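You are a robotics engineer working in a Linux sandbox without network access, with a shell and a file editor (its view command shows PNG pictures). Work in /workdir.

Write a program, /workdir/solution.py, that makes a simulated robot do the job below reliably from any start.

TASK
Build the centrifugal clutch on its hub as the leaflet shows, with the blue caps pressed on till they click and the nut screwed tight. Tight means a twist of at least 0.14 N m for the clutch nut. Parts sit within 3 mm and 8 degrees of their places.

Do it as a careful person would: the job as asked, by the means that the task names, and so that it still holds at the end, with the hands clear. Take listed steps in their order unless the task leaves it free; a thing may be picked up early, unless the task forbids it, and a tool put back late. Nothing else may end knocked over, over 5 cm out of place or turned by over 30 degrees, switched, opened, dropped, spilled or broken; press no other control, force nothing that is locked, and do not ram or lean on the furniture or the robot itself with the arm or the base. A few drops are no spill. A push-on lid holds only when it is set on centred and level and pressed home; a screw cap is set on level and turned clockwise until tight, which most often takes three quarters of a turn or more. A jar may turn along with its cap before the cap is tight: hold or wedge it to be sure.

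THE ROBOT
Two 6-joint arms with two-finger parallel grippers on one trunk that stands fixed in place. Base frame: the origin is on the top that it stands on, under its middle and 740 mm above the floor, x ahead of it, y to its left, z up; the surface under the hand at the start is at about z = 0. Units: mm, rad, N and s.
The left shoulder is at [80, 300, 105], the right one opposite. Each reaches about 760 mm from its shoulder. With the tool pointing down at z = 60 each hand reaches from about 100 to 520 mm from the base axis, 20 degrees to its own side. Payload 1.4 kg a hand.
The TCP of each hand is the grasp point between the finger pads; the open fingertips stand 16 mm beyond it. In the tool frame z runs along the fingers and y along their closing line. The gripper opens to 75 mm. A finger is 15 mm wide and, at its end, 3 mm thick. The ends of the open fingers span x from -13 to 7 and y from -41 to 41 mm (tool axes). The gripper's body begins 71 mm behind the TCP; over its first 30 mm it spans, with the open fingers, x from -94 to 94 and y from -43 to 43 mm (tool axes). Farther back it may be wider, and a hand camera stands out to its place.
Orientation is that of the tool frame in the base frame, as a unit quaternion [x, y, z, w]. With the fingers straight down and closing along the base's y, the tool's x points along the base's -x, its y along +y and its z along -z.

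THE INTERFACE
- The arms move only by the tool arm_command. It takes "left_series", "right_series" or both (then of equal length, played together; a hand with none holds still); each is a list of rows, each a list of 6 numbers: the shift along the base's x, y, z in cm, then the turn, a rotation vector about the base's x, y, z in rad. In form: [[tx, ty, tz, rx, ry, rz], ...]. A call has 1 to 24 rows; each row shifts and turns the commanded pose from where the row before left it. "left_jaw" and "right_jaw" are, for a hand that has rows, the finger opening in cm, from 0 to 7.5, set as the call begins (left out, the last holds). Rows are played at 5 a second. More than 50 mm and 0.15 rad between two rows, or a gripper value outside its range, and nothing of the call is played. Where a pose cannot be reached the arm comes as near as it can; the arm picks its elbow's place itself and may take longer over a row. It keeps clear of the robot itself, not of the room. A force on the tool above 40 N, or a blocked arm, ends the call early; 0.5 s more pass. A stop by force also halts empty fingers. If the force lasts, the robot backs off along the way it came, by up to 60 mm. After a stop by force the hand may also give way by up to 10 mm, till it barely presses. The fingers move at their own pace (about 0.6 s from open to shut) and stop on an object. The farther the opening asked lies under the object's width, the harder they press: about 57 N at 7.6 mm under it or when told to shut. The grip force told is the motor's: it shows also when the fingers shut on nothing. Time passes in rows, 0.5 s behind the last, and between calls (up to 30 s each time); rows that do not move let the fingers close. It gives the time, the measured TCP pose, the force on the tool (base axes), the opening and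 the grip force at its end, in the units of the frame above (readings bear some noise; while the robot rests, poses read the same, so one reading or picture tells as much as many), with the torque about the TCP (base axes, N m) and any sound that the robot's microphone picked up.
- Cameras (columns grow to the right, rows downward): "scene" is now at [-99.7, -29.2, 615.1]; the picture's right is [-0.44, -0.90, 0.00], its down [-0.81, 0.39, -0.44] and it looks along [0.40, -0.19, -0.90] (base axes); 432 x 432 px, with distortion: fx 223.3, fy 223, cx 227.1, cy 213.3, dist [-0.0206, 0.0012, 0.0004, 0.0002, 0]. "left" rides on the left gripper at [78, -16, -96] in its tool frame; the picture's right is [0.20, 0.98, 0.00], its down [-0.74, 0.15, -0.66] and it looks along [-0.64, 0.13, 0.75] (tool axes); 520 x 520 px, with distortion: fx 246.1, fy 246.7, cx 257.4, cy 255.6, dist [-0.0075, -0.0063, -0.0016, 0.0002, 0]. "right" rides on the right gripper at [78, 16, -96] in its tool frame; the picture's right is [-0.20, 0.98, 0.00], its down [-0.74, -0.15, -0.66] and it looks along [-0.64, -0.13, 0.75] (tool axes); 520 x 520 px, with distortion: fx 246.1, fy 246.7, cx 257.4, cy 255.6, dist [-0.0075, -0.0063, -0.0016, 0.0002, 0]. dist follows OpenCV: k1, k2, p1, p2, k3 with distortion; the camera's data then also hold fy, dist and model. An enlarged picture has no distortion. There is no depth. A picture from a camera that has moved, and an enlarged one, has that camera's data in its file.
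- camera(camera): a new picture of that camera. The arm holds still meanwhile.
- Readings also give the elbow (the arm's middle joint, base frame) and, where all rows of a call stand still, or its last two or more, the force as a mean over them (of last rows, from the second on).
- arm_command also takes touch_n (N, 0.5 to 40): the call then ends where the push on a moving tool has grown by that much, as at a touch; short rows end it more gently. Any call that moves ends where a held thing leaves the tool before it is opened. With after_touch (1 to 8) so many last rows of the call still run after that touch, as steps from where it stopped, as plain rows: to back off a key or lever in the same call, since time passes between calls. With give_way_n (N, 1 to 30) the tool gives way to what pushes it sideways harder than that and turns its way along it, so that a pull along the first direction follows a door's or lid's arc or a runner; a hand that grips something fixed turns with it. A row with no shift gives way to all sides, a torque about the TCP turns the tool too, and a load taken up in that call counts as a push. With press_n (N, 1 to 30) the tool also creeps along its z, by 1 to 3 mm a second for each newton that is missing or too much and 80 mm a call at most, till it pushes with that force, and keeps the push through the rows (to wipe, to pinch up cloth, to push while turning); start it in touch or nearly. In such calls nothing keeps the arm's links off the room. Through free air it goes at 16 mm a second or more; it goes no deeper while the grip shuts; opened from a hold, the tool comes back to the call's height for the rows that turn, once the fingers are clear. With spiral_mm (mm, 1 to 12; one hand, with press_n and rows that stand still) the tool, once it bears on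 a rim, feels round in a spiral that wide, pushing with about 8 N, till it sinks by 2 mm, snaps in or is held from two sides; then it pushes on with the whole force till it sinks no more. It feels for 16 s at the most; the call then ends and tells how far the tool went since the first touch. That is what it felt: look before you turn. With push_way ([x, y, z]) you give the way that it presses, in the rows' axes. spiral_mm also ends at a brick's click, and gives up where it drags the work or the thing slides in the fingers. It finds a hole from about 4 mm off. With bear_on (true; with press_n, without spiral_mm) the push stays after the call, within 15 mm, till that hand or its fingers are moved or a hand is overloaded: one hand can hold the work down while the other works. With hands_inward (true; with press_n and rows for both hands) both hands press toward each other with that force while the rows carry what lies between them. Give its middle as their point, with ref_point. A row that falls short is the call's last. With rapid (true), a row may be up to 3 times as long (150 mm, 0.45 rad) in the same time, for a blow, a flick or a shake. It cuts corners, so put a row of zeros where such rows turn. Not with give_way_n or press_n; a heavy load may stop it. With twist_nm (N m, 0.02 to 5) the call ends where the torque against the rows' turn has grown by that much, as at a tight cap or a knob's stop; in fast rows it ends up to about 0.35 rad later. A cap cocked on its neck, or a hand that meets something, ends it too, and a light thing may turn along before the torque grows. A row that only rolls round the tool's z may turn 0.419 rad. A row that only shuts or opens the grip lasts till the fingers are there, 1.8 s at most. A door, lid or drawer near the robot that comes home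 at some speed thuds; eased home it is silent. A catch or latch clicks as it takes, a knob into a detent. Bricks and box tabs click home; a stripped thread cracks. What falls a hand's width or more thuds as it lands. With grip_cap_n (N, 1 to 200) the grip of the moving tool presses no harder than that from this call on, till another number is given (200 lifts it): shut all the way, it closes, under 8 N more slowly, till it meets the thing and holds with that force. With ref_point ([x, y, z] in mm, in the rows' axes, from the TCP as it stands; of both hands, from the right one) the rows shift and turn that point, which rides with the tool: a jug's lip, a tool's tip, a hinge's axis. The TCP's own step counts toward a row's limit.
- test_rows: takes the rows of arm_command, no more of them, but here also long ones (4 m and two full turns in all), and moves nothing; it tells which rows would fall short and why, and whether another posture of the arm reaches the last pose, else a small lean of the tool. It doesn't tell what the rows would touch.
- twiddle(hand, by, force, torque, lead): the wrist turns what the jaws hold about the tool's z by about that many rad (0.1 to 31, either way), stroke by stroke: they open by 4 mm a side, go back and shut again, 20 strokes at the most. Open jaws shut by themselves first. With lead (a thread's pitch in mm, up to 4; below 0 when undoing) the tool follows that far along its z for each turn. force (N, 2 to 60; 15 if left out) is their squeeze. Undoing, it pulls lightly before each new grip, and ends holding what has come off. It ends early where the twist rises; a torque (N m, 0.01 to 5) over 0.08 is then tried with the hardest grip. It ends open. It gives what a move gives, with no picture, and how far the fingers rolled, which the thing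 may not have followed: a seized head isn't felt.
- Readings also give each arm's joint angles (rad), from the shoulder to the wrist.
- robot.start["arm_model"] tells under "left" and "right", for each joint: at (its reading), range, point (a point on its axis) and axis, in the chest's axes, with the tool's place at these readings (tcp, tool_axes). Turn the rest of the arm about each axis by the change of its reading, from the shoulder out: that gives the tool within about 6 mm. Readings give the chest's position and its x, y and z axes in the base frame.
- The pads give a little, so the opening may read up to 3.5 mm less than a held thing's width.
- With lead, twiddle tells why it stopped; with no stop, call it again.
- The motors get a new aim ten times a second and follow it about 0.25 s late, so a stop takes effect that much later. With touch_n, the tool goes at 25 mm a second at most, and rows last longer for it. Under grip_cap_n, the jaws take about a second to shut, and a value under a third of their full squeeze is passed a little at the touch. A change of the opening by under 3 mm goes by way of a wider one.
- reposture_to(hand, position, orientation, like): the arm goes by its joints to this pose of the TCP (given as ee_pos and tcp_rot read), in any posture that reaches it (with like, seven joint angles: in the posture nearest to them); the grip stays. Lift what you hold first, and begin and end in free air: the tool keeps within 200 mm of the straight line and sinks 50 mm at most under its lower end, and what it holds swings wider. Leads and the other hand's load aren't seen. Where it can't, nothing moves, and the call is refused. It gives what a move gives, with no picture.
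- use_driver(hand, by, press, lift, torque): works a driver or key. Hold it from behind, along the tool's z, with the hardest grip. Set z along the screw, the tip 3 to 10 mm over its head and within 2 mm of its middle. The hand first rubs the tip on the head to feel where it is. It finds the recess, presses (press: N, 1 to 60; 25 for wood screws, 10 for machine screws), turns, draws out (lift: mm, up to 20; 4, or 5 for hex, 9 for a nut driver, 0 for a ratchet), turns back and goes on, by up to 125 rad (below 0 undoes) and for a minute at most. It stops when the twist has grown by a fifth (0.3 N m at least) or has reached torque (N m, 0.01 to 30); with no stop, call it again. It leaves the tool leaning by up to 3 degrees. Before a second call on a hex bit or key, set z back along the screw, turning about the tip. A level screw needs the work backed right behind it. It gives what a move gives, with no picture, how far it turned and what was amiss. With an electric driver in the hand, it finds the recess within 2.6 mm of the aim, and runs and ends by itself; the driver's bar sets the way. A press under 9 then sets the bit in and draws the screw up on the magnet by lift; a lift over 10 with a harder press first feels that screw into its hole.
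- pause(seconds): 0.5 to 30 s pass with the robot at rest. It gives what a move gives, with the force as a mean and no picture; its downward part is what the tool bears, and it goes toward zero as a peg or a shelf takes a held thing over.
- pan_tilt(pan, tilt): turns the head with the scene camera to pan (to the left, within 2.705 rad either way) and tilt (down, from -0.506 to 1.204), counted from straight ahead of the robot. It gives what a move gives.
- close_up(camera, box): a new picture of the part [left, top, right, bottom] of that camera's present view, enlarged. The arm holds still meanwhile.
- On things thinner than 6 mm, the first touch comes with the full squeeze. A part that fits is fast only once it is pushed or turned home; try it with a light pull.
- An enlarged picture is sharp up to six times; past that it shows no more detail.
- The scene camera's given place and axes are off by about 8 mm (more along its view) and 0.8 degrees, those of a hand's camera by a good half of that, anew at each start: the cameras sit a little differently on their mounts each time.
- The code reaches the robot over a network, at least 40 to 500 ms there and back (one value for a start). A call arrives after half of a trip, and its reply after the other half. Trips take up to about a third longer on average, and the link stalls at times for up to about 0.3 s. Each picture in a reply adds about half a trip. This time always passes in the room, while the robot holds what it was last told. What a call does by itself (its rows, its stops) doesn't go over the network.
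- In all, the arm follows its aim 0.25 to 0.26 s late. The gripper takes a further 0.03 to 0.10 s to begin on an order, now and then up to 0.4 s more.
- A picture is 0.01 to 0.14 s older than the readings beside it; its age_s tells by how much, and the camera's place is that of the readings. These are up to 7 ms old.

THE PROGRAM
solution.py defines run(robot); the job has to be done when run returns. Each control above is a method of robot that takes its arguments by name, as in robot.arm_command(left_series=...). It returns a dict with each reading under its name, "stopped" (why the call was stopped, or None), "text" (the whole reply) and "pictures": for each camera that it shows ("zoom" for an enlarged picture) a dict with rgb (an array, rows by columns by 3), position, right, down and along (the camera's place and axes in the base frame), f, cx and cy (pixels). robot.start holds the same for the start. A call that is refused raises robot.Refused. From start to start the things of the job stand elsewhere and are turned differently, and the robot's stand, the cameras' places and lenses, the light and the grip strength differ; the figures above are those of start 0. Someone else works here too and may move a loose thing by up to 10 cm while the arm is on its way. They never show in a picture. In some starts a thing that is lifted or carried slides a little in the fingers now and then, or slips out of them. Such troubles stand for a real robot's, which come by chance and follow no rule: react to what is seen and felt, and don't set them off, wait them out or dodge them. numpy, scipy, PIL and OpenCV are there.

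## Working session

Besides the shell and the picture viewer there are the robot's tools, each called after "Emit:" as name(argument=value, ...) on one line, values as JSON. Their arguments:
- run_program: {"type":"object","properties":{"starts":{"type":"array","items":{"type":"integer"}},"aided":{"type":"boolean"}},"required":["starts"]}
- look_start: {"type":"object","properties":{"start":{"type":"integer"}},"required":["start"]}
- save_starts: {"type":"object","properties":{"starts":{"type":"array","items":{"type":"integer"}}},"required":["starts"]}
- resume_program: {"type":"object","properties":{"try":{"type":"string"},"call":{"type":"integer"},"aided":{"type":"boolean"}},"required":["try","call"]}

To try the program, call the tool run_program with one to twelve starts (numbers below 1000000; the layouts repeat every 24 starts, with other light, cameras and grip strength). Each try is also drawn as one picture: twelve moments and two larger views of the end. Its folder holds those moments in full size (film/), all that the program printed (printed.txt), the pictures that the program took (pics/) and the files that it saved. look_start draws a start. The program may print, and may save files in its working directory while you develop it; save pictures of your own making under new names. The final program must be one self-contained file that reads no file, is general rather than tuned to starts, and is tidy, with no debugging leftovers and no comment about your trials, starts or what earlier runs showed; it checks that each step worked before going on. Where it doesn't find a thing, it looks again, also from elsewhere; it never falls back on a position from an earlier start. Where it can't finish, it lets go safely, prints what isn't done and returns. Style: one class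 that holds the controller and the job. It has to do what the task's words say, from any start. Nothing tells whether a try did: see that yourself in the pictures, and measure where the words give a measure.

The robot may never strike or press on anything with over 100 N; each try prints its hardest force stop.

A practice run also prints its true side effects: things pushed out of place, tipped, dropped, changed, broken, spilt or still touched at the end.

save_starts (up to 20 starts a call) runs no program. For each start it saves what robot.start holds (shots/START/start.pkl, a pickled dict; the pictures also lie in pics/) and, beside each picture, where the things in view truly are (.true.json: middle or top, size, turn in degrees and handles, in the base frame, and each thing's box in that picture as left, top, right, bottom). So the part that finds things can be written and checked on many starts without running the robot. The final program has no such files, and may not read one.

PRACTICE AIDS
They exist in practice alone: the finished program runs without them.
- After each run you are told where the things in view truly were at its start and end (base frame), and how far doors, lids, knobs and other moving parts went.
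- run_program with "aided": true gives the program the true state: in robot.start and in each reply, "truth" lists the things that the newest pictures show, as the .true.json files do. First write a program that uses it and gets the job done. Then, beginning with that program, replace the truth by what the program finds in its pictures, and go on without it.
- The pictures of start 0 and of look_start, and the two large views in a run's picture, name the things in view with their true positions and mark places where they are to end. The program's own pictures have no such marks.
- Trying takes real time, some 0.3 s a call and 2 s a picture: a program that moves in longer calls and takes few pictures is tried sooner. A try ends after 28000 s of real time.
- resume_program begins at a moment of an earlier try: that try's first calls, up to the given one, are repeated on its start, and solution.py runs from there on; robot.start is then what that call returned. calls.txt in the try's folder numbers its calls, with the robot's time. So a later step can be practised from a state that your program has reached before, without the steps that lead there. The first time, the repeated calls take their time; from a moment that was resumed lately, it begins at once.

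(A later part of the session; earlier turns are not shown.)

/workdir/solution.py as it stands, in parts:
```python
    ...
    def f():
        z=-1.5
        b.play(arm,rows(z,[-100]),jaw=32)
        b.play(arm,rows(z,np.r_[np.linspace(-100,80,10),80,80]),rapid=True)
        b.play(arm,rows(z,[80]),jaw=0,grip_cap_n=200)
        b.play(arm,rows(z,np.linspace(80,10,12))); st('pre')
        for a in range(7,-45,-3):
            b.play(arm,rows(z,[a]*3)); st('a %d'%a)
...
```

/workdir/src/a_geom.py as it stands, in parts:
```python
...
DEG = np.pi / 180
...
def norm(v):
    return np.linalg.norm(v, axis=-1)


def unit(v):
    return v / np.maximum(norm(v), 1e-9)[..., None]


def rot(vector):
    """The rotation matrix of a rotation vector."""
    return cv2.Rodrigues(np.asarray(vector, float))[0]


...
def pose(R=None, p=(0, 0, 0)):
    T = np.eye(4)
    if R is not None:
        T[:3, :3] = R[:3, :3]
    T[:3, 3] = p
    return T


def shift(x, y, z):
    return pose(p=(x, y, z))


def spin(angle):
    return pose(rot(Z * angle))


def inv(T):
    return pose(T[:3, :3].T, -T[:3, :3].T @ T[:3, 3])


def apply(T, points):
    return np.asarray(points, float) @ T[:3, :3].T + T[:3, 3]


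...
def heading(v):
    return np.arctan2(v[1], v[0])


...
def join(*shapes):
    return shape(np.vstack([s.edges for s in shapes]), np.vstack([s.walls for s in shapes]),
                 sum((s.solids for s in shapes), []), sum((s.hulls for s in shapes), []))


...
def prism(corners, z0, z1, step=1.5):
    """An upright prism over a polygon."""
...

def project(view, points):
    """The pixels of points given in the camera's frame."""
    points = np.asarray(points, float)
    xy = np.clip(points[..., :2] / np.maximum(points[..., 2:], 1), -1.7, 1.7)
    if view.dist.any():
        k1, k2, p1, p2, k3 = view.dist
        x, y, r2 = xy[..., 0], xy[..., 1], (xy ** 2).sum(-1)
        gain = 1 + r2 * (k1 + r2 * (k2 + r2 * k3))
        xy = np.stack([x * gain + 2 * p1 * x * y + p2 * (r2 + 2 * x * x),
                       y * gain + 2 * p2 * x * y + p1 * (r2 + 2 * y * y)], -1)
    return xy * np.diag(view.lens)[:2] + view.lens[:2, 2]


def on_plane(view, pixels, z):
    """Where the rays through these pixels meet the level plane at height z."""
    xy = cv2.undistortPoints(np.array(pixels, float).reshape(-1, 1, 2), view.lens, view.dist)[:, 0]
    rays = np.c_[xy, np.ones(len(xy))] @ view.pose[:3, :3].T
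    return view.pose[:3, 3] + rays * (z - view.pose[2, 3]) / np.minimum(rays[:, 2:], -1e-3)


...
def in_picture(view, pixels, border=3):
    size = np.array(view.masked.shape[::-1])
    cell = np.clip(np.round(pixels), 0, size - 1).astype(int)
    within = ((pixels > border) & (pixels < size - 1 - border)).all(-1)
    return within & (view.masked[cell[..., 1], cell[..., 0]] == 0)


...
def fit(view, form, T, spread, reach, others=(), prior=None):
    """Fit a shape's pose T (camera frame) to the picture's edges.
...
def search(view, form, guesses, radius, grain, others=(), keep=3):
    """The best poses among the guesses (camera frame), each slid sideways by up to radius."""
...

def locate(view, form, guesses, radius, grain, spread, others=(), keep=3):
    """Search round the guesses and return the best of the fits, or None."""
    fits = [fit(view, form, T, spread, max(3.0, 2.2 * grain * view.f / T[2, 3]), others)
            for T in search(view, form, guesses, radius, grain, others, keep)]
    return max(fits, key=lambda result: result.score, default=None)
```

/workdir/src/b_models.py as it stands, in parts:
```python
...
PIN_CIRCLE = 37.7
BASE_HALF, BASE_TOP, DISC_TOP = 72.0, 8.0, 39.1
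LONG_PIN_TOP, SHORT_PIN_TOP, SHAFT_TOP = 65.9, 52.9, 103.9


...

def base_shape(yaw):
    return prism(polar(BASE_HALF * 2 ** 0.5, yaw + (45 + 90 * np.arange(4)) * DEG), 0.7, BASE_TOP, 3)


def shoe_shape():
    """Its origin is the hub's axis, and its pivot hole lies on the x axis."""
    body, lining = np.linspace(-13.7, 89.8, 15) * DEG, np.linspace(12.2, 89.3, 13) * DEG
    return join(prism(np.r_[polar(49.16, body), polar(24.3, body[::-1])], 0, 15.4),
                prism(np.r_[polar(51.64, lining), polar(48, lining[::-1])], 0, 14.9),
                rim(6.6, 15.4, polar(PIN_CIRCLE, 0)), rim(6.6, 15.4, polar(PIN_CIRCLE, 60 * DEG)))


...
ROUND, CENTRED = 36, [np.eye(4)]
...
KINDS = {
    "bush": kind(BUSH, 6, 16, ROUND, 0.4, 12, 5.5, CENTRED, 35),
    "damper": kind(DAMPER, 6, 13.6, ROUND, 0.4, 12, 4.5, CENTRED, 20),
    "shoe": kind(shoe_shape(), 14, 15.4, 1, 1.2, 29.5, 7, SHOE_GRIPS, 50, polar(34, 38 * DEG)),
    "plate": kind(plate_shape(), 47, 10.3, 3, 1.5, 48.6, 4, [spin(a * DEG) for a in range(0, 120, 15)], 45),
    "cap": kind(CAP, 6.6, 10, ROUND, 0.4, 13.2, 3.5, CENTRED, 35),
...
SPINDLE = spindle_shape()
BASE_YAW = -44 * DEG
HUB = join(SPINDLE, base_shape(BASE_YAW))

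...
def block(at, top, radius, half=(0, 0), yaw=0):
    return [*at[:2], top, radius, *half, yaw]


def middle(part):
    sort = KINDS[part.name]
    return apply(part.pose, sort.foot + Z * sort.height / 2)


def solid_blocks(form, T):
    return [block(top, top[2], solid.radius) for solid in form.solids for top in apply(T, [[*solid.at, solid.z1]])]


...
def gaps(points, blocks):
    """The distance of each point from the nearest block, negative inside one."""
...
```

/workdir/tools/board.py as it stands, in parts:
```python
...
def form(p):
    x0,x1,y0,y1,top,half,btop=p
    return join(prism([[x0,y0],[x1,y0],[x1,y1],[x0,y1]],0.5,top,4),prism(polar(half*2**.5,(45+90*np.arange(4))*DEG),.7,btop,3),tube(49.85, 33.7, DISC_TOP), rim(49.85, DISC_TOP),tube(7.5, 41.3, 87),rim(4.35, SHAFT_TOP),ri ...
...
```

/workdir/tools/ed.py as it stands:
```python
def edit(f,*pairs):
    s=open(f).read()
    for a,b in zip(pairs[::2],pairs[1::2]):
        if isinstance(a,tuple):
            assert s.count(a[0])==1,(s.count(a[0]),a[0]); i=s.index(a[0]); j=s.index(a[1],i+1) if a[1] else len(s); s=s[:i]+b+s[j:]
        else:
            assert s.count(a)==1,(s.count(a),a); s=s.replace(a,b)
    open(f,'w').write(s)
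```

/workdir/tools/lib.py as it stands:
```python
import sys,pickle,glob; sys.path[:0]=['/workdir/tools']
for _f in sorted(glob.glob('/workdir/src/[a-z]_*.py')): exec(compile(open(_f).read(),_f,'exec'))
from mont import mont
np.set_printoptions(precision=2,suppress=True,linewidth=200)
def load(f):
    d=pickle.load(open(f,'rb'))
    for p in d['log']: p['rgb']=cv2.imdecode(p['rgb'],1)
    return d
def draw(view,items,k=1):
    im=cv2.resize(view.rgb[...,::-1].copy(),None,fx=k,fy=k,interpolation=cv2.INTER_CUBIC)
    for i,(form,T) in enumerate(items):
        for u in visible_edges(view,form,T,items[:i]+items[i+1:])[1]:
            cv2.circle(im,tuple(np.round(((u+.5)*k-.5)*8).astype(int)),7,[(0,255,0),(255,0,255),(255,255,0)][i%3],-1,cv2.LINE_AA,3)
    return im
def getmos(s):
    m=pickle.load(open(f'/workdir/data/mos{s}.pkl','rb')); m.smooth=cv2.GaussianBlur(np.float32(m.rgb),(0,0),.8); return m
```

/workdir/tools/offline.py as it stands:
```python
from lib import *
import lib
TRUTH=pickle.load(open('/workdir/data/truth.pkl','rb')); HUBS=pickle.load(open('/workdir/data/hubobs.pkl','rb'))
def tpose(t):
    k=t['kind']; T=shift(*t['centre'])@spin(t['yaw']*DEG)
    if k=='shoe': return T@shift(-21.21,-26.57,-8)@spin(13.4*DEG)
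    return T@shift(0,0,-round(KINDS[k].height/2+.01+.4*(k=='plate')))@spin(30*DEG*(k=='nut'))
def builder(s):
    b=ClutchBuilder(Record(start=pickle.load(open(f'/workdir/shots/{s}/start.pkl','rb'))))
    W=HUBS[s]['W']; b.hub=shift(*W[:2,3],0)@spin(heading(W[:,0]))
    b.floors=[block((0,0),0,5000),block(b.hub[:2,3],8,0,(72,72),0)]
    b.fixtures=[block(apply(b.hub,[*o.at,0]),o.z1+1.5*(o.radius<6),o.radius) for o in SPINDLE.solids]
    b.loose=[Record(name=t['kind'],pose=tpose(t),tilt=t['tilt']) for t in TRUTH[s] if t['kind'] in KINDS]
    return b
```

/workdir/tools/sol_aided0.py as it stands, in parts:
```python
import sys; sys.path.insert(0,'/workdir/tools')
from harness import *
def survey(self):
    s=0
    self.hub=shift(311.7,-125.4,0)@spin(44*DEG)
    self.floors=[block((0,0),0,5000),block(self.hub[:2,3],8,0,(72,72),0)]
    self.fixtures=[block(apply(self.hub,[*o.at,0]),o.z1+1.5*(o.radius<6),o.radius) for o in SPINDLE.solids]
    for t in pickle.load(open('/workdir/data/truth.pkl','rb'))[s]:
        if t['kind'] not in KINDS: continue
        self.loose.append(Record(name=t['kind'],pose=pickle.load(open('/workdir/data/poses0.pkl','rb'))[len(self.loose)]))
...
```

View /workdir/view/m.png

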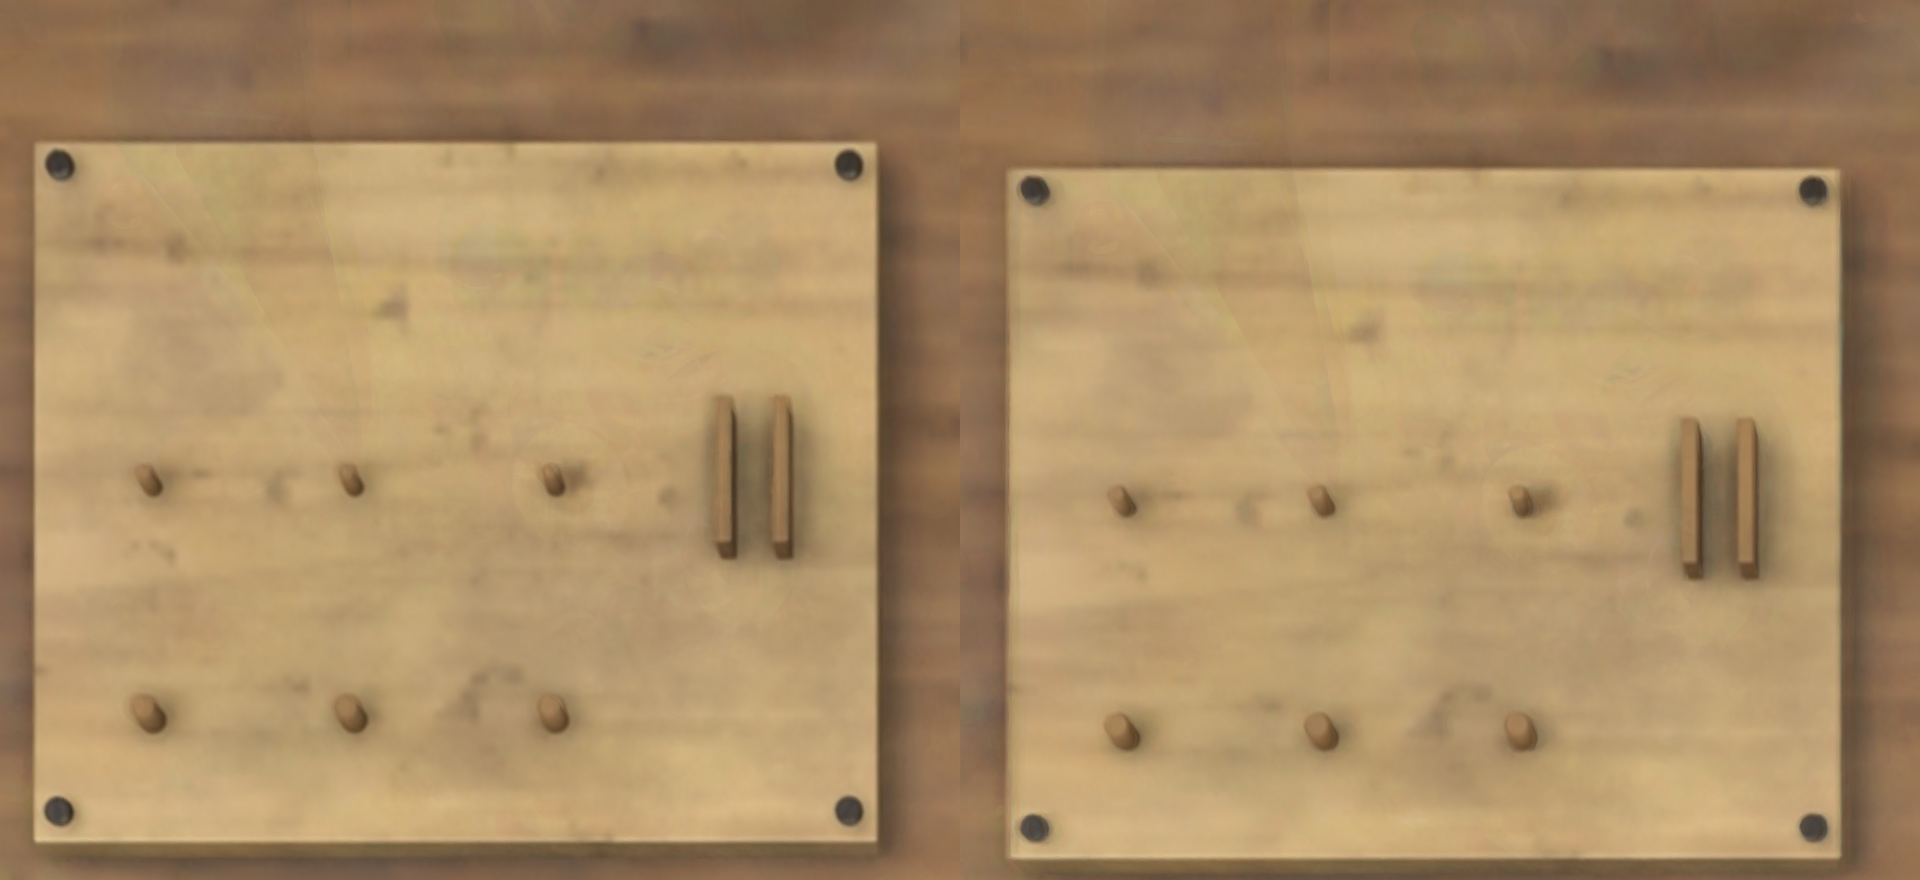

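```bash
cd /workdir
python3 - <<'EOF'
import sys; sys.path.insert(0,'tools')
from ed import edit
edit('src/a_geom.py','''def project(view, points):''','''def crop(view, pixel, half):
    left, top = np.maximum(np.round(pixel - half), 0).astype(int)
    box = np.s_[top:top + int(2 * half), left:left + int(2 * half)]
    return Record(rgb=view.rgb[box], smooth=view.smooth[box], masked=view.masked[box], f=view.f, dist=view.dist,
                  lens=view.lens - [[0, 0, left], [0, 0, top], [0, 0, 0]], pose=view.pose)


def project(view, points):''',
'''def locate(view, form, guesses, radius, grain, spread, others=(), keep=3):
    """Search round the guesses and return the best of the fits, or None."""
    fits = [fit(view, form, T, spread, max(3.0, 2.2 * grain * view.f / T[2, 3]), others)
            for T in search(view, form, guesses, radius, grain, others, keep)]
    return max(fits, key=lambda result: result.score, default=None)''','''def locate(view, form, guesses, radius, grain, spread, others=(), keep=3):
    """The best fit, beginning at the middle guess or wherever a search round the guesses leads."""
    starts = [guesses[len(guesses) // 2], *search(view, form, guesses, radius, grain, others, keep)]
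    return best(fit(view, form, T, spread, max(3.0, 2.2 * grain * view.f / T[2, 3]), others) for T in starts)


def best(fits):
    return max(fits, key=lambda found: found.score)''')
edit('src/b_models.py',('def base_shape','def shoe_shape'),'''def slab(x, y, length, width, top):
    """A rectangle on the bench, given in the axes of the hub's base by its middle and half sides."""
    corners = [[x + i * length, y + j * width, 0] for i, j in ((1, 1), (-1, 1), (-1, -1), (1, -1))]
    return prism(apply(spin(BASE_YAW), corners)[:, :2], 0.7, top, 3)


''',"BASE_HALF, BASE_TOP, DISC_TOP = 72.0, 8.0, 39.1\nLONG_PIN_TOP, SHORT_PIN_TOP, SHAFT_TOP = 65.9, 52.9, 103.9\n",
'''DISC_TOP, LONG_PIN_TOP, SHORT_PIN_TOP, SHAFT_TOP = 39.1, 65.9, 52.9, 103.9

# The jig: the hub's red base, the peg board beside it with its two rails, and what sticks out of them.
BASE_YAW = -44 * DEG
BASE, BOARD, RAILS = (0, 0, 72, 72, 8), (-12.6, 236.5, 87.6, 105.5, 8.6), (-12, 161, 18, 9, 16)
STUDS = [*[(x, y, 5.5, 12) for x in (-61.4, 61.4) for y in (-61.4, 61.4)],
         *[(x, y, 3.6, 10.5) for x in (-92.7, 68.7) for y in (137.8, 335)],
         *[(x, y, radius, 16) for x, radius in ((-11.5, 2.3), (-70.3, 3.3)) for y in (211.3, 261.7, 312)]]
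''','''BASE_YAW = -44 * DEG
HUB = join(SPINDLE, base_shape(BASE_YAW))''','''HUB = join(SPINDLE, slab(*BASE))
JIG = join(HUB, slab(*BOARD))''')
EOF
cat > src/d_survey.py <<'EOF'


# ---------------------------------------------------------------- finding things on the bench

# How a part may rest: tipped by so many degrees, and the turns in which that is searched for.
UPRIGHT, LYING = (0, [0]), (90, range(0, 180, 15))
ATTITUDES = {
    "drum": [(0, range(0, 30, 10))],
    "plate": [(0, range(0, 120, 10))],
    "shoe": [(0, range(0, 360, 6))],
    "bearing": [UPRIGHT, (90, range(0, 180, 9))],
    "washer": [UPRIGHT, (22, range(0, 360, 45))],
    "nut": [(0, range(0, 60, 12)), LYING],
    "cap": [UPRIGHT, (180, [0]), (90, range(0, 360, 20))],
    "bush": [UPRIGHT, LYING],
    "damper": [UPRIGHT, LYING],
}


def floor_at(floors, point):
    return max(floor[2] for floor in floors if gaps(point * [[1, 1, 0]] - Z, [floor])[0] < 0)


def lowest(part):
    return apply(part.pose, KINDS[part.name].form.edges[:, :3])[:, 2].min()


def grounded(view, name, T, floors):
    """The part at pose T, slid along the line of sight till it rests on the highest floor that it meets."""
    part = Record(name=name, pose=T)
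    ray = middle(part) - view.pose[:3, 3]
    for height in sorted({floor[2] for floor in floors}, reverse=True):
        part.pose = shift(*ray * (height - lowest(part)) / ray[2]) @ part.pose
        if floor_at(floors, middle(part)) >= height:
            break
    return part


def odd_spots(view, size):
    """The pixels where something of about this size stands out from its surroundings, the plainest first."""
    scale = 8 * view.pose[2, 3] / view.f / size
    small = cv2.resize(view.rgb, None, fx=scale, fy=scale, interpolation=cv2.INTER_AREA)
    change = np.log((small + 20.0) / (cv2.medianBlur(small, 25) + 20.0))
    odd = cv2.GaussianBlur(norm(change - 0.6 * change.mean(-1, keepdims=True)), (0, 0), 2)
    rows, columns = np.nonzero((odd == cv2.dilate(odd, np.ones((5, 5)))) & (odd > 0.1))
    pixels = (np.c_[columns, rows][np.argsort(-odd[rows, columns])] + 0.5) / scale
    return pixels[in_picture(view, pixels)]


def silhouette(view, part):
    return cv2.convexHull(np.int32(project(view, apply(inv(view.pose) @ part.pose, KINDS[part.name].form.edges[:, :3]))))


def tint(view, part):
    inside = cv2.fillConvexPoly(np.zeros_like(view.masked), silhouette(view, part), 1)
    return np.log(np.array(cv2.mean(view.rgb, cv2.erode(inside, np.ones((3, 3))))[:3]) + 3)


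def match_part(view, name, pixel, radius, floors, others):
    """The attitude and place in which a part best explains the picture round a pixel."""
    sort, camera = KINDS[name], inv(view.pose)
    spot = on_plane(view, pixel, 12)[0]
    span = norm(sort.form.edges[:, :3] - sort.foot - Z * sort.height / 2).max()
    near = crop(view, pixel, 1.3 * (span + radius + 3) * view.f / apply(camera, spot)[2])
    found = []
    for lean, turns in ATTITUDES[name]:
        guesses = [camera @ pose(rot(Z * turn * DEG) @ rot(X * lean * DEG), spot) @ shift(*-sort.foot - Z * sort.height / 2)
                   for turn in turns]
        give = 0.1 if name == "washer" else 0.01
        spread = [3, 3, 3, give, 0.2 if lean == 90 else give, 0.2 if len(sort.turns) < ROUND and not lean else 1e-3]
        for T in search(near, sort.form, guesses, radius, 1.5 * sort.grain, others, keep=2):
            part = grounded(view, name, view.pose @ T, floors)
            ray = unit(inv(camera @ part.pose)[:3, 3])
            doubt = np.diag(np.square(spread)) - 8 * np.outer(np.r_[ray, 0, 0, 0], np.r_[ray, 0, 0, 0])
            result = fit(near, sort.form, camera @ part.pose, doubt, max(3, 3 * sort.grain * view.f / T[2, 3]), others)
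            part = grounded(view, name, view.pose @ result.pose, floors)
            found.append(Record(name=name, pose=part.pose, score=result.score, tint=tint(near, part), lean=lean, count=result.count))
    return found
EOF
cat >> src/b_models.py <<'EOF'


def jig_blocks(hub):
    """The floors that parts may rest on, and the things that stick out of them."""
    base = hub @ spin(BASE_YAW)
    slabs = [block(apply(base, [x, y, 0]), top, 0, half, heading(base[:, 0])) for x, y, *half, top in (BASE, BOARD, RAILS)]
    studs = [block(apply(base, [x, y, 0]), top, radius) for x, y, radius, top in STUDS]
    return [block((0, 0), 0, 5000), *slabs[:2]], slabs[2:] + studs + solid_blocks(SPINDLE, hub @ shift(0, 0, 1))
EOF
cat > tools/det.py <<'EOF'
from offline import *
import time,multiprocessing
cv2.setNumThreads(1)
def level(s):
    m=getmos(s); r=fit(m,JIG,inv(m.pose)@HUBS[s]['W']@spin(-HUBS[s]['phase']-BASE_YAW),[3,3,3,.01,.01,.01],8)
    W=m.pose@r.pose; hub=shift(*W[:2,3],0)@spin(heading(W[:,0])); m.pose=hub@inv(r.pose); return m,hub,r.score
def one(s):
    t0=time.time(); m,hub,sc=level(s); floors,fix=jig_blocks(hub); others=[(SPINDLE,inv(m.pose)@hub)]; out=[]; n=[]
    for size,names in((60,['drum','plate']),(35,['shoe']),(22,['bearing','washer']),(13,['nut','cap','bush','damper'])):
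        P=odd_spots(m,size); w=on_plane(m,P,10); P=P[(norm(w-hub[:3,3])<490)&(np.min([norm((w-f)[:,:2]) for f in ARM_FEET.values()],0)<520)&(w[:,0]<hub[0,3]+190)]; n.append(len(P))
        for i,p in enumerate(P):
            for name in names:
                for c in match_part(m,name,p,{60:45,35:25,22:16,13:8}[size],floors,others): c.rank=i; out.append(c)
    wood=np.log(np.median(m.rgb[m.rgb.sum(-1)>0][::50],0)+3)
    print(s,'%.2f'%sc,n,'%.0fs'%(time.time()-t0),flush=True); return s,(hub,wood,out)
if __name__=='__main__':
    pickle.dump(dict(multiprocessing.Pool(2).map(one,[s for s in range(24) if s!=4],1)),open('data/det.pkl','wb'))
EOF
time OMP_NUM_THREADS=1 timeout 570 python3 tools/det.py
```

```text
0 0.83 [20, 52, 82, 159] 64s
1 0.80 [21, 53, 78, 164] 64s
3 0.75 [21, 38, 72, 141] 53s
2 0.82 [24, 47, 82, 155] 60s
5 0.80 [24, 55, 87, 163] 66s
6 0.84 [20, 48, 87, 146] 60s
7 0.81 [19, 48, 84, 152] 64s
8 0.83 [20, 48, 88, 166] 67s
9 0.81 [22, 53, 85, 176] 69s
10 0.81 [22, 53, 84, 158] 63s
12 0.79 [22, 51, 85, 169] 66s
11 0.82 [23, 50, 79, 173] 66s
14 0.67 [20, 44, 67, 141] 55s
13 0.85 [21, 57, 90, 165] 65s
15 0.80 [22, 53, 85, 179] 68s
16 0.81 [21, 51, 80, 156] 61s
18 0.76 [16, 42, 70, 144] 56s
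17 0.83 [22, 46, 82, 150] 60s
real	9m30.018s
user	0m0.615s
sys	0m0.094s
```

```bash
cd /workdir && (OMP_NUM_THREADS=1 nohup python3 tools/det.py > /tmp/det.log 2>&1 &) ; sleep 575; tail -1 /tmp/det.log
```

```text
17 0.83 [22, 46, 82, 150] 59s
```

```bash
cd /workdir && cat > tools/det2.py <<'EOF'
from offline import *
D=pickle.load(open('data/det.pkl','rb')); import collections
G=collections.defaultdict(list); F=collections.defaultdict(list); E=[]
for s,(hub,wood,out) in D.items():
    tr=[t for t in TRUTH[s] if t['kind'] in KINDS]; C=np.array([middle(Record(name=t['kind'],pose=tpose(t))) for t in tr]); Mid=np.array([middle(c) for c in out])
    def pick(off,r): return [max([c for c,m in zip(out,Mid) if c.name==t['kind'] and norm((m-c0-off)[:2])<r],key=lambda c:c.score,default=None) for t,c0 in zip(tr,C)]
    d=np.array([middle(c)-c0 for c,c0 in zip(pick(0,22),C) if c and c.score>.6]); off=np.median(d,0); E+=list(d-off)
    for t,c,c0 in zip(tr,pick(off,10),C):
        G[t['kind']].append((c.score if c else 0,s,t['tilt'],c.lean if c else -1,(c.tint-wood) if c else np.zeros(3)))
    for c,m in zip(out,Mid):
        k=norm((C+off-m)[:,:2]).argmin(); dd=norm((C+off-m)[k,:2])
        if not(dd<12 and tr[k]['kind']==c.name): F[c.name].append((c.score,s,c.lean,tr[k]['kind'] if dd<KINDS[tr[k]['kind']].radius+22 else tuple((m-hub[:3,3])[:2].astype(int).tolist()),c.tint-wood,c.count))
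print('pos err',np.std(E,0),np.abs(E).max(0))
def tt(t): return '(%.1f %.2f %.2f)'%(t.mean(),t[0]-t[2],t[1]-(t[0]+t[2])/2)
for k,v in G.items():
    v.sort(key=lambda x:x[0]); good=np.array([x[4] for x in v if x[0]>.5]); f=np.c_[good.mean(1),good[:,0]-good[:,2],good[:,1]-(good[:,0]+good[:,2])/2]
    print('==',k,'median %.2f'%v[len(v)//2][0],'low',' '.join('%.2f@%d'%x[:2] for x in v[:12]),'tint',f.min(0),f.max(0))
    print('  att',' '.join('%.2f@%d:%d/%d'%x[:4] for x in v if x[0]>.4 and (abs(x[2]-x[3])>12 or x[2]>45)))
    seen=set(); o=[]
    for x in sorted(F[k],key=lambda x:-x[0]):
        if x[2:4] not in seen and len(o)<7: seen.add(x[2:4]); o.append('%.2f@%d l%d %s'%x[:4]+tt(x[4])+'n%d'%x[5])
    print('  false',' | '.join(o))
EOF
while pgrep -f tools/det.py >/dev/null; do sleep 5; [ -f data/det.pkl ] && break; done; sleep 2; python3 tools/det2.py
```

```text
pos err [1.47 1.5  0.55] [6.26 4.72 8.77]
== shoe median 0.87 low 0.00@0 0.00@10 0.00@12 0.00@17 0.41@23 0.51@19 0.73@8 0.74@13 0.76@3 0.76@11 0.78@22 0.78@10 tint [-0.12 -0.4  -0.03] [ 0.3  -0.14  0.03]
  att 
  false 0.72@15 l0 (29, 27)(-0.6 -0.30 -0.03)n66 | 0.63@5 l0 (-8, -16)(-0.5 -0.47 -0.00)n24 | 0.46@19 l0 (-311, 68)(0.0 -0.57 -0.03)n197 | 0.46@19 l0 (10, -34)(-0.5 -0.45 -0.03)n65 | 0.44@7 l0 (-6, -31)(-0.6 -0.40 -0.04)n96 | 0.43@15 l0 (-312, -3)(0.1 -0.47 -0.03)n316 | 0.42@19 l0 plate(-0.4 0.31 0.17)n378
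== bush median 0.70 low 0.00@11 0.00@11 0.00@14 0.00@18 0.28@14 0.58@19 0.61@19 0.61@7 0.62@5 0.63@13 0.63@19 0.63@5 tint [-0.65  0.35  0.06] [0.07 0.78 0.25]
  att 0.61@7:90/90 0.68@2:90/90 0.71@7:90/90 0.71@12:90/90
  false 0.98@3 l90 (55, 33)(-0.7 -0.12 -0.11)n12 | 0.96@3 l90 (55, 34)(-0.7 -0.16 -0.12)n14 | 0.95@3 l90 (14, -36)(-0.6 -0.43 -0.03)n15 | 0.94@12 l0 (-14, 35)(-0.6 -0.38 -0.03)n12 | 0.91@9 l90 (55, 25)(-0.7 -0.28 -0.06)n20 | 0.88@17 l0 (36, -44)(-0.7 -0.24 -0.01)n12 | 0.86@12 l90 (55, 26)(-0.8 -0.20 -0.08)n20
== plate median 0.83 low 0.00@0 0.00@2 0.00@6 0.00@7 0.00@8 0.00@10 0.00@16 0.00@17 0.00@21 0.00@23 0.39@22 0.83@19 tint [-0.36  0.11  0.17] [0.31 0.48 0.22]
  att 
  false 0.31@19 l0 (-297, 30)(-0.2 -0.59 -0.04)n386 | 0.31@22 l0 (1, 28)(-0.5 0.01 -0.23)n168 | 0.31@22 l0 shoe(-0.2 -0.09 0.01)n469 | 0.31@12 l0 (-298, -68)(-0.3 -0.51 -0.04)n458 | 0.30@10 l0 (2, 27)(-0.5 -0.01 -0.24)n157 | 0.30@19 l0 (215, 413)(-0.5 -0.24 -0.01)n467 | 0.30@7 l0 (1, 27)(-0.5 -0.10 -0.20)n141
== bearing median 0.89 low 0.00@6 0.00@14 0.74@23 0.76@10 0.80@0 0.81@19 0.84@1 0.85@5 0.86@9 0.86@17 0.87@15 0.89@13 tint [-1.03 -0.21  0.01] [0.21 0.62 0.15]
  att 0.74@23:90/90
  false 0.96@21 l90 (-468, 117)(-2.4 -0.40 -0.00)n25 | 0.94@7 l90 (-377, 246)(-3.4 -0.30 -0.01)n63 | 0.94@0 l90 (-447, -144)(-3.4 -0.48 0.01)n63 | 0.93@14 l90 (-385, 259)(-3.6 -0.59 -0.04)n62 | 0.93@14 l90 (-336, 307)(-3.6 -0.59 -0.04)n61 | 0.92@6 l90 (-346, 274)(-3.7 -0.42 -0.01)n65 | 0.92@14 l90 (-340, 303)(-3.6 -0.59 -0.04)n61
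== drum median 0.45 low 0.00@7 0.00@13 0.00@16 0.00@19 0.00@22 0.25@2 0.25@6 0.34@20 0.37@21 0.39@12 0.44@5 0.45@15 tint [-1.03 -0.42 -0.04] [-0.77 -0.27 -0.02]
  att 
  false 0.30@22 l0 (3, 3)(-0.5 -0.10 -0.13)n413 | 0.29@5 l0 (-309, 379)(0.0 -0.39 0.00)n159 | 0.28@22 l0 shoe(-0.2 -0.06 0.01)n470 | 0.28@10 l0 (4, 1)(-0.6 -0.11 -0.15)n419 | 0.28@15 l0 washer(0.2 0.08 0.05)n467 | 0.27@19 l0 (201, 436)(-0.6 -0.23 -0.01)n471 | 0.27@16 l0 bearing(0.1 0.08 0.07)n468
== washer median 0.79 low 0.44@10 0.54@3 0.61@12 0.62@19 0.73@21 0.76@22 0.77@0 0.77@2 0.78@18 0.78@1 0.78@7 0.79@5 tint [-0.04 -0.44 -0.02] [ 0.65 -0.15  0.04]
  att 
  false 0.99@11 l22 (52, 22)(-0.6 -0.27 -0.03)n15 | 0.90@11 l22 (50, 22)(-0.6 -0.29 -0.02)n18 | 0.83@9 l22 (50, 24)(-0.6 -0.28 -0.03)n13 | 0.68@19 l0 drum(-1.0 -0.18 0.00)n219 | 0.64@23 l22 bearing(0.3 -0.24 0.01)n202 | 0.64@21 l22 (62, -10)(-0.1 -0.30 -0.02)n41 | 0.61@11 l0 (177, 134)(-0.9 0.50 0.14)n219
== cap median 0.82 low 0.00@5 0.00@9 0.00@14 0.00@15 0.00@18 0.00@18 0.23@3 0.66@10 0.66@15 0.67@0 0.67@8 0.71@7 tint [-0.3  -1.5  -0.07] [ 0.19 -1.21  0.01]
  att 0.66@10:90/90 0.89@12:180/180 0.89@9:180/180
  false 0.94@21 l90 (-447, 208)(-3.7 -0.54 -0.04)n22 | 0.93@21 l90 (-448, 205)(-3.7 -0.54 -0.04)n23 | 0.84@3 l90 bearing(-0.7 0.33 0.04)n148 | 0.83@18 l90 (57, 31)(-0.6 -0.16 -0.11)n19 | 0.81@12 l90 (57, 27)(-0.8 -0.16 -0.08)n19 | 0.81@0 l90 washer(-0.3 0.02 0.07)n131 | 0.81@23 l90 (-21, 160)(-0.2 0.08 0.05)n131
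== nut median 0.81 low 0.00@3 0.76@9 0.77@18 0.77@1 0.77@17 0.78@5 0.79@19 0.79@7 0.80@10 0.80@16 0.80@20 0.81@23 tint [-0.28 -0.38 -0.01] [ 0.22 -0.08  0.03]
  att 
  false 0.89@3 l90 (13, -37)(-0.6 -0.41 -0.03)n15 | 0.77@2 l90 (50, 10)(-0.7 -0.39 -0.03)n13 | 0.76@3 l90 bearing(-0.7 0.38 0.06)n240 | 0.75@12 l90 (-70, -64)(-0.1 0.07 -0.25)n197 | 0.75@9 l90 (-70, -63)(-0.1 -0.00 -0.21)n192 | 0.75@23 l90 (51, 5)(-0.6 -0.35 -0.03)n14 | 0.73@21 l0 (54, 13)(-0.6 -0.24 -0.02)n21
== damper median 0.81 low 0.00@3 0.00@3 0.00@8 0.00@14 0.00@23 0.61@9 0.68@19 0.75@7 0.76@12 0.76@12 0.77@19 0.77@19 tint [-0.91 -0.48 -0.06] [-0.52 -0.3   0.01]
  att 0.61@9:90/90 0.68@19:90/90 0.77@23:90/90 0.79@17:90/90
  false 0.99@3 l90 (56, 34)(-0.7 -0.12 -0.13)n14 | 0.96@18 l90 (57, 32)(-0.7 -0.16 -0.12)n15 | 0.90@11 l90 (57, 26)(-0.7 -0.27 -0.07)n18 | 0.88@11 l90 (57, 25)(-0.7 -0.28 -0.07)n22 | 0.88@1 l90 (56, 26)(-0.8 -0.26 -0.08)n16 | 0.84@21 l90 bearing(-0.8 0.45 0.08)n131 | 0.84@10 l0 (38, -45)(-0.7 -0.22 -0.02)n12
```

```bash
cd /workdir
cat > /tmp/a.py <<'EOF'
import sys; sys.path.insert(0,'/workdir/tools')
from det import *
ims=[]
for s in (2,7,9,10,11,12,16,17,19,23,3,1):
    m,hub,_=level(s)
    for t in TRUTH[s]:
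        if t['kind'] in KINDS and (t['tilt']>3 and t['kind']!='washer' or t['kind']=='washer' and s in(10,12,19)):
            u=project(m,apply(inv(m.pose),t['centre'])); im=cv2.getRectSubPix(m.rgb,(130,130),tuple(u.tolist()))[...,::-1]
            ims.append(cv2.putText(cv2.resize(im,(300,300),interpolation=cv2.INTER_CUBIC),'%d %s %d'%(s,t['kind'],t['tilt']),(3,15),0,.55,(0,255,255),2))
ims+=[ims[0]*0]*(-len(ims)%6)
cv2.imwrite('view/m.png',np.vstack([np.hstack(ims[i:i+6]) for i in range(0,len(ims),6)]))
EOF
python3 /tmp/a.py; grep -n -A14 "def findhub" tools/dev.py
```

```text
65:def findhub(p):
66-    hsv=cv2.cvtColor(p['rgb'],cv2.COLOR_RGB2HSV)
67-    m=(((hsv[...,0]>168)|(hsv[...,0]<3))&(hsv[...,1]>110)&(hsv[...,2]>60)).astype(np.uint8)
68-    v,u=np.nonzero(m); X=back(p,np.c_[u,v],8)[:,:2]; X=X[(X[:,0]>100)&(X[:,0]<480)&(abs(X[:,1])<520)]
69-    c=np.median(X,0)
70-    for i in range(3): c=np.array(cv2.minAreaRect(X[np.linalg.norm(X-c,axis=1)<115].astype(np.float32))[0])
71-    return c
```

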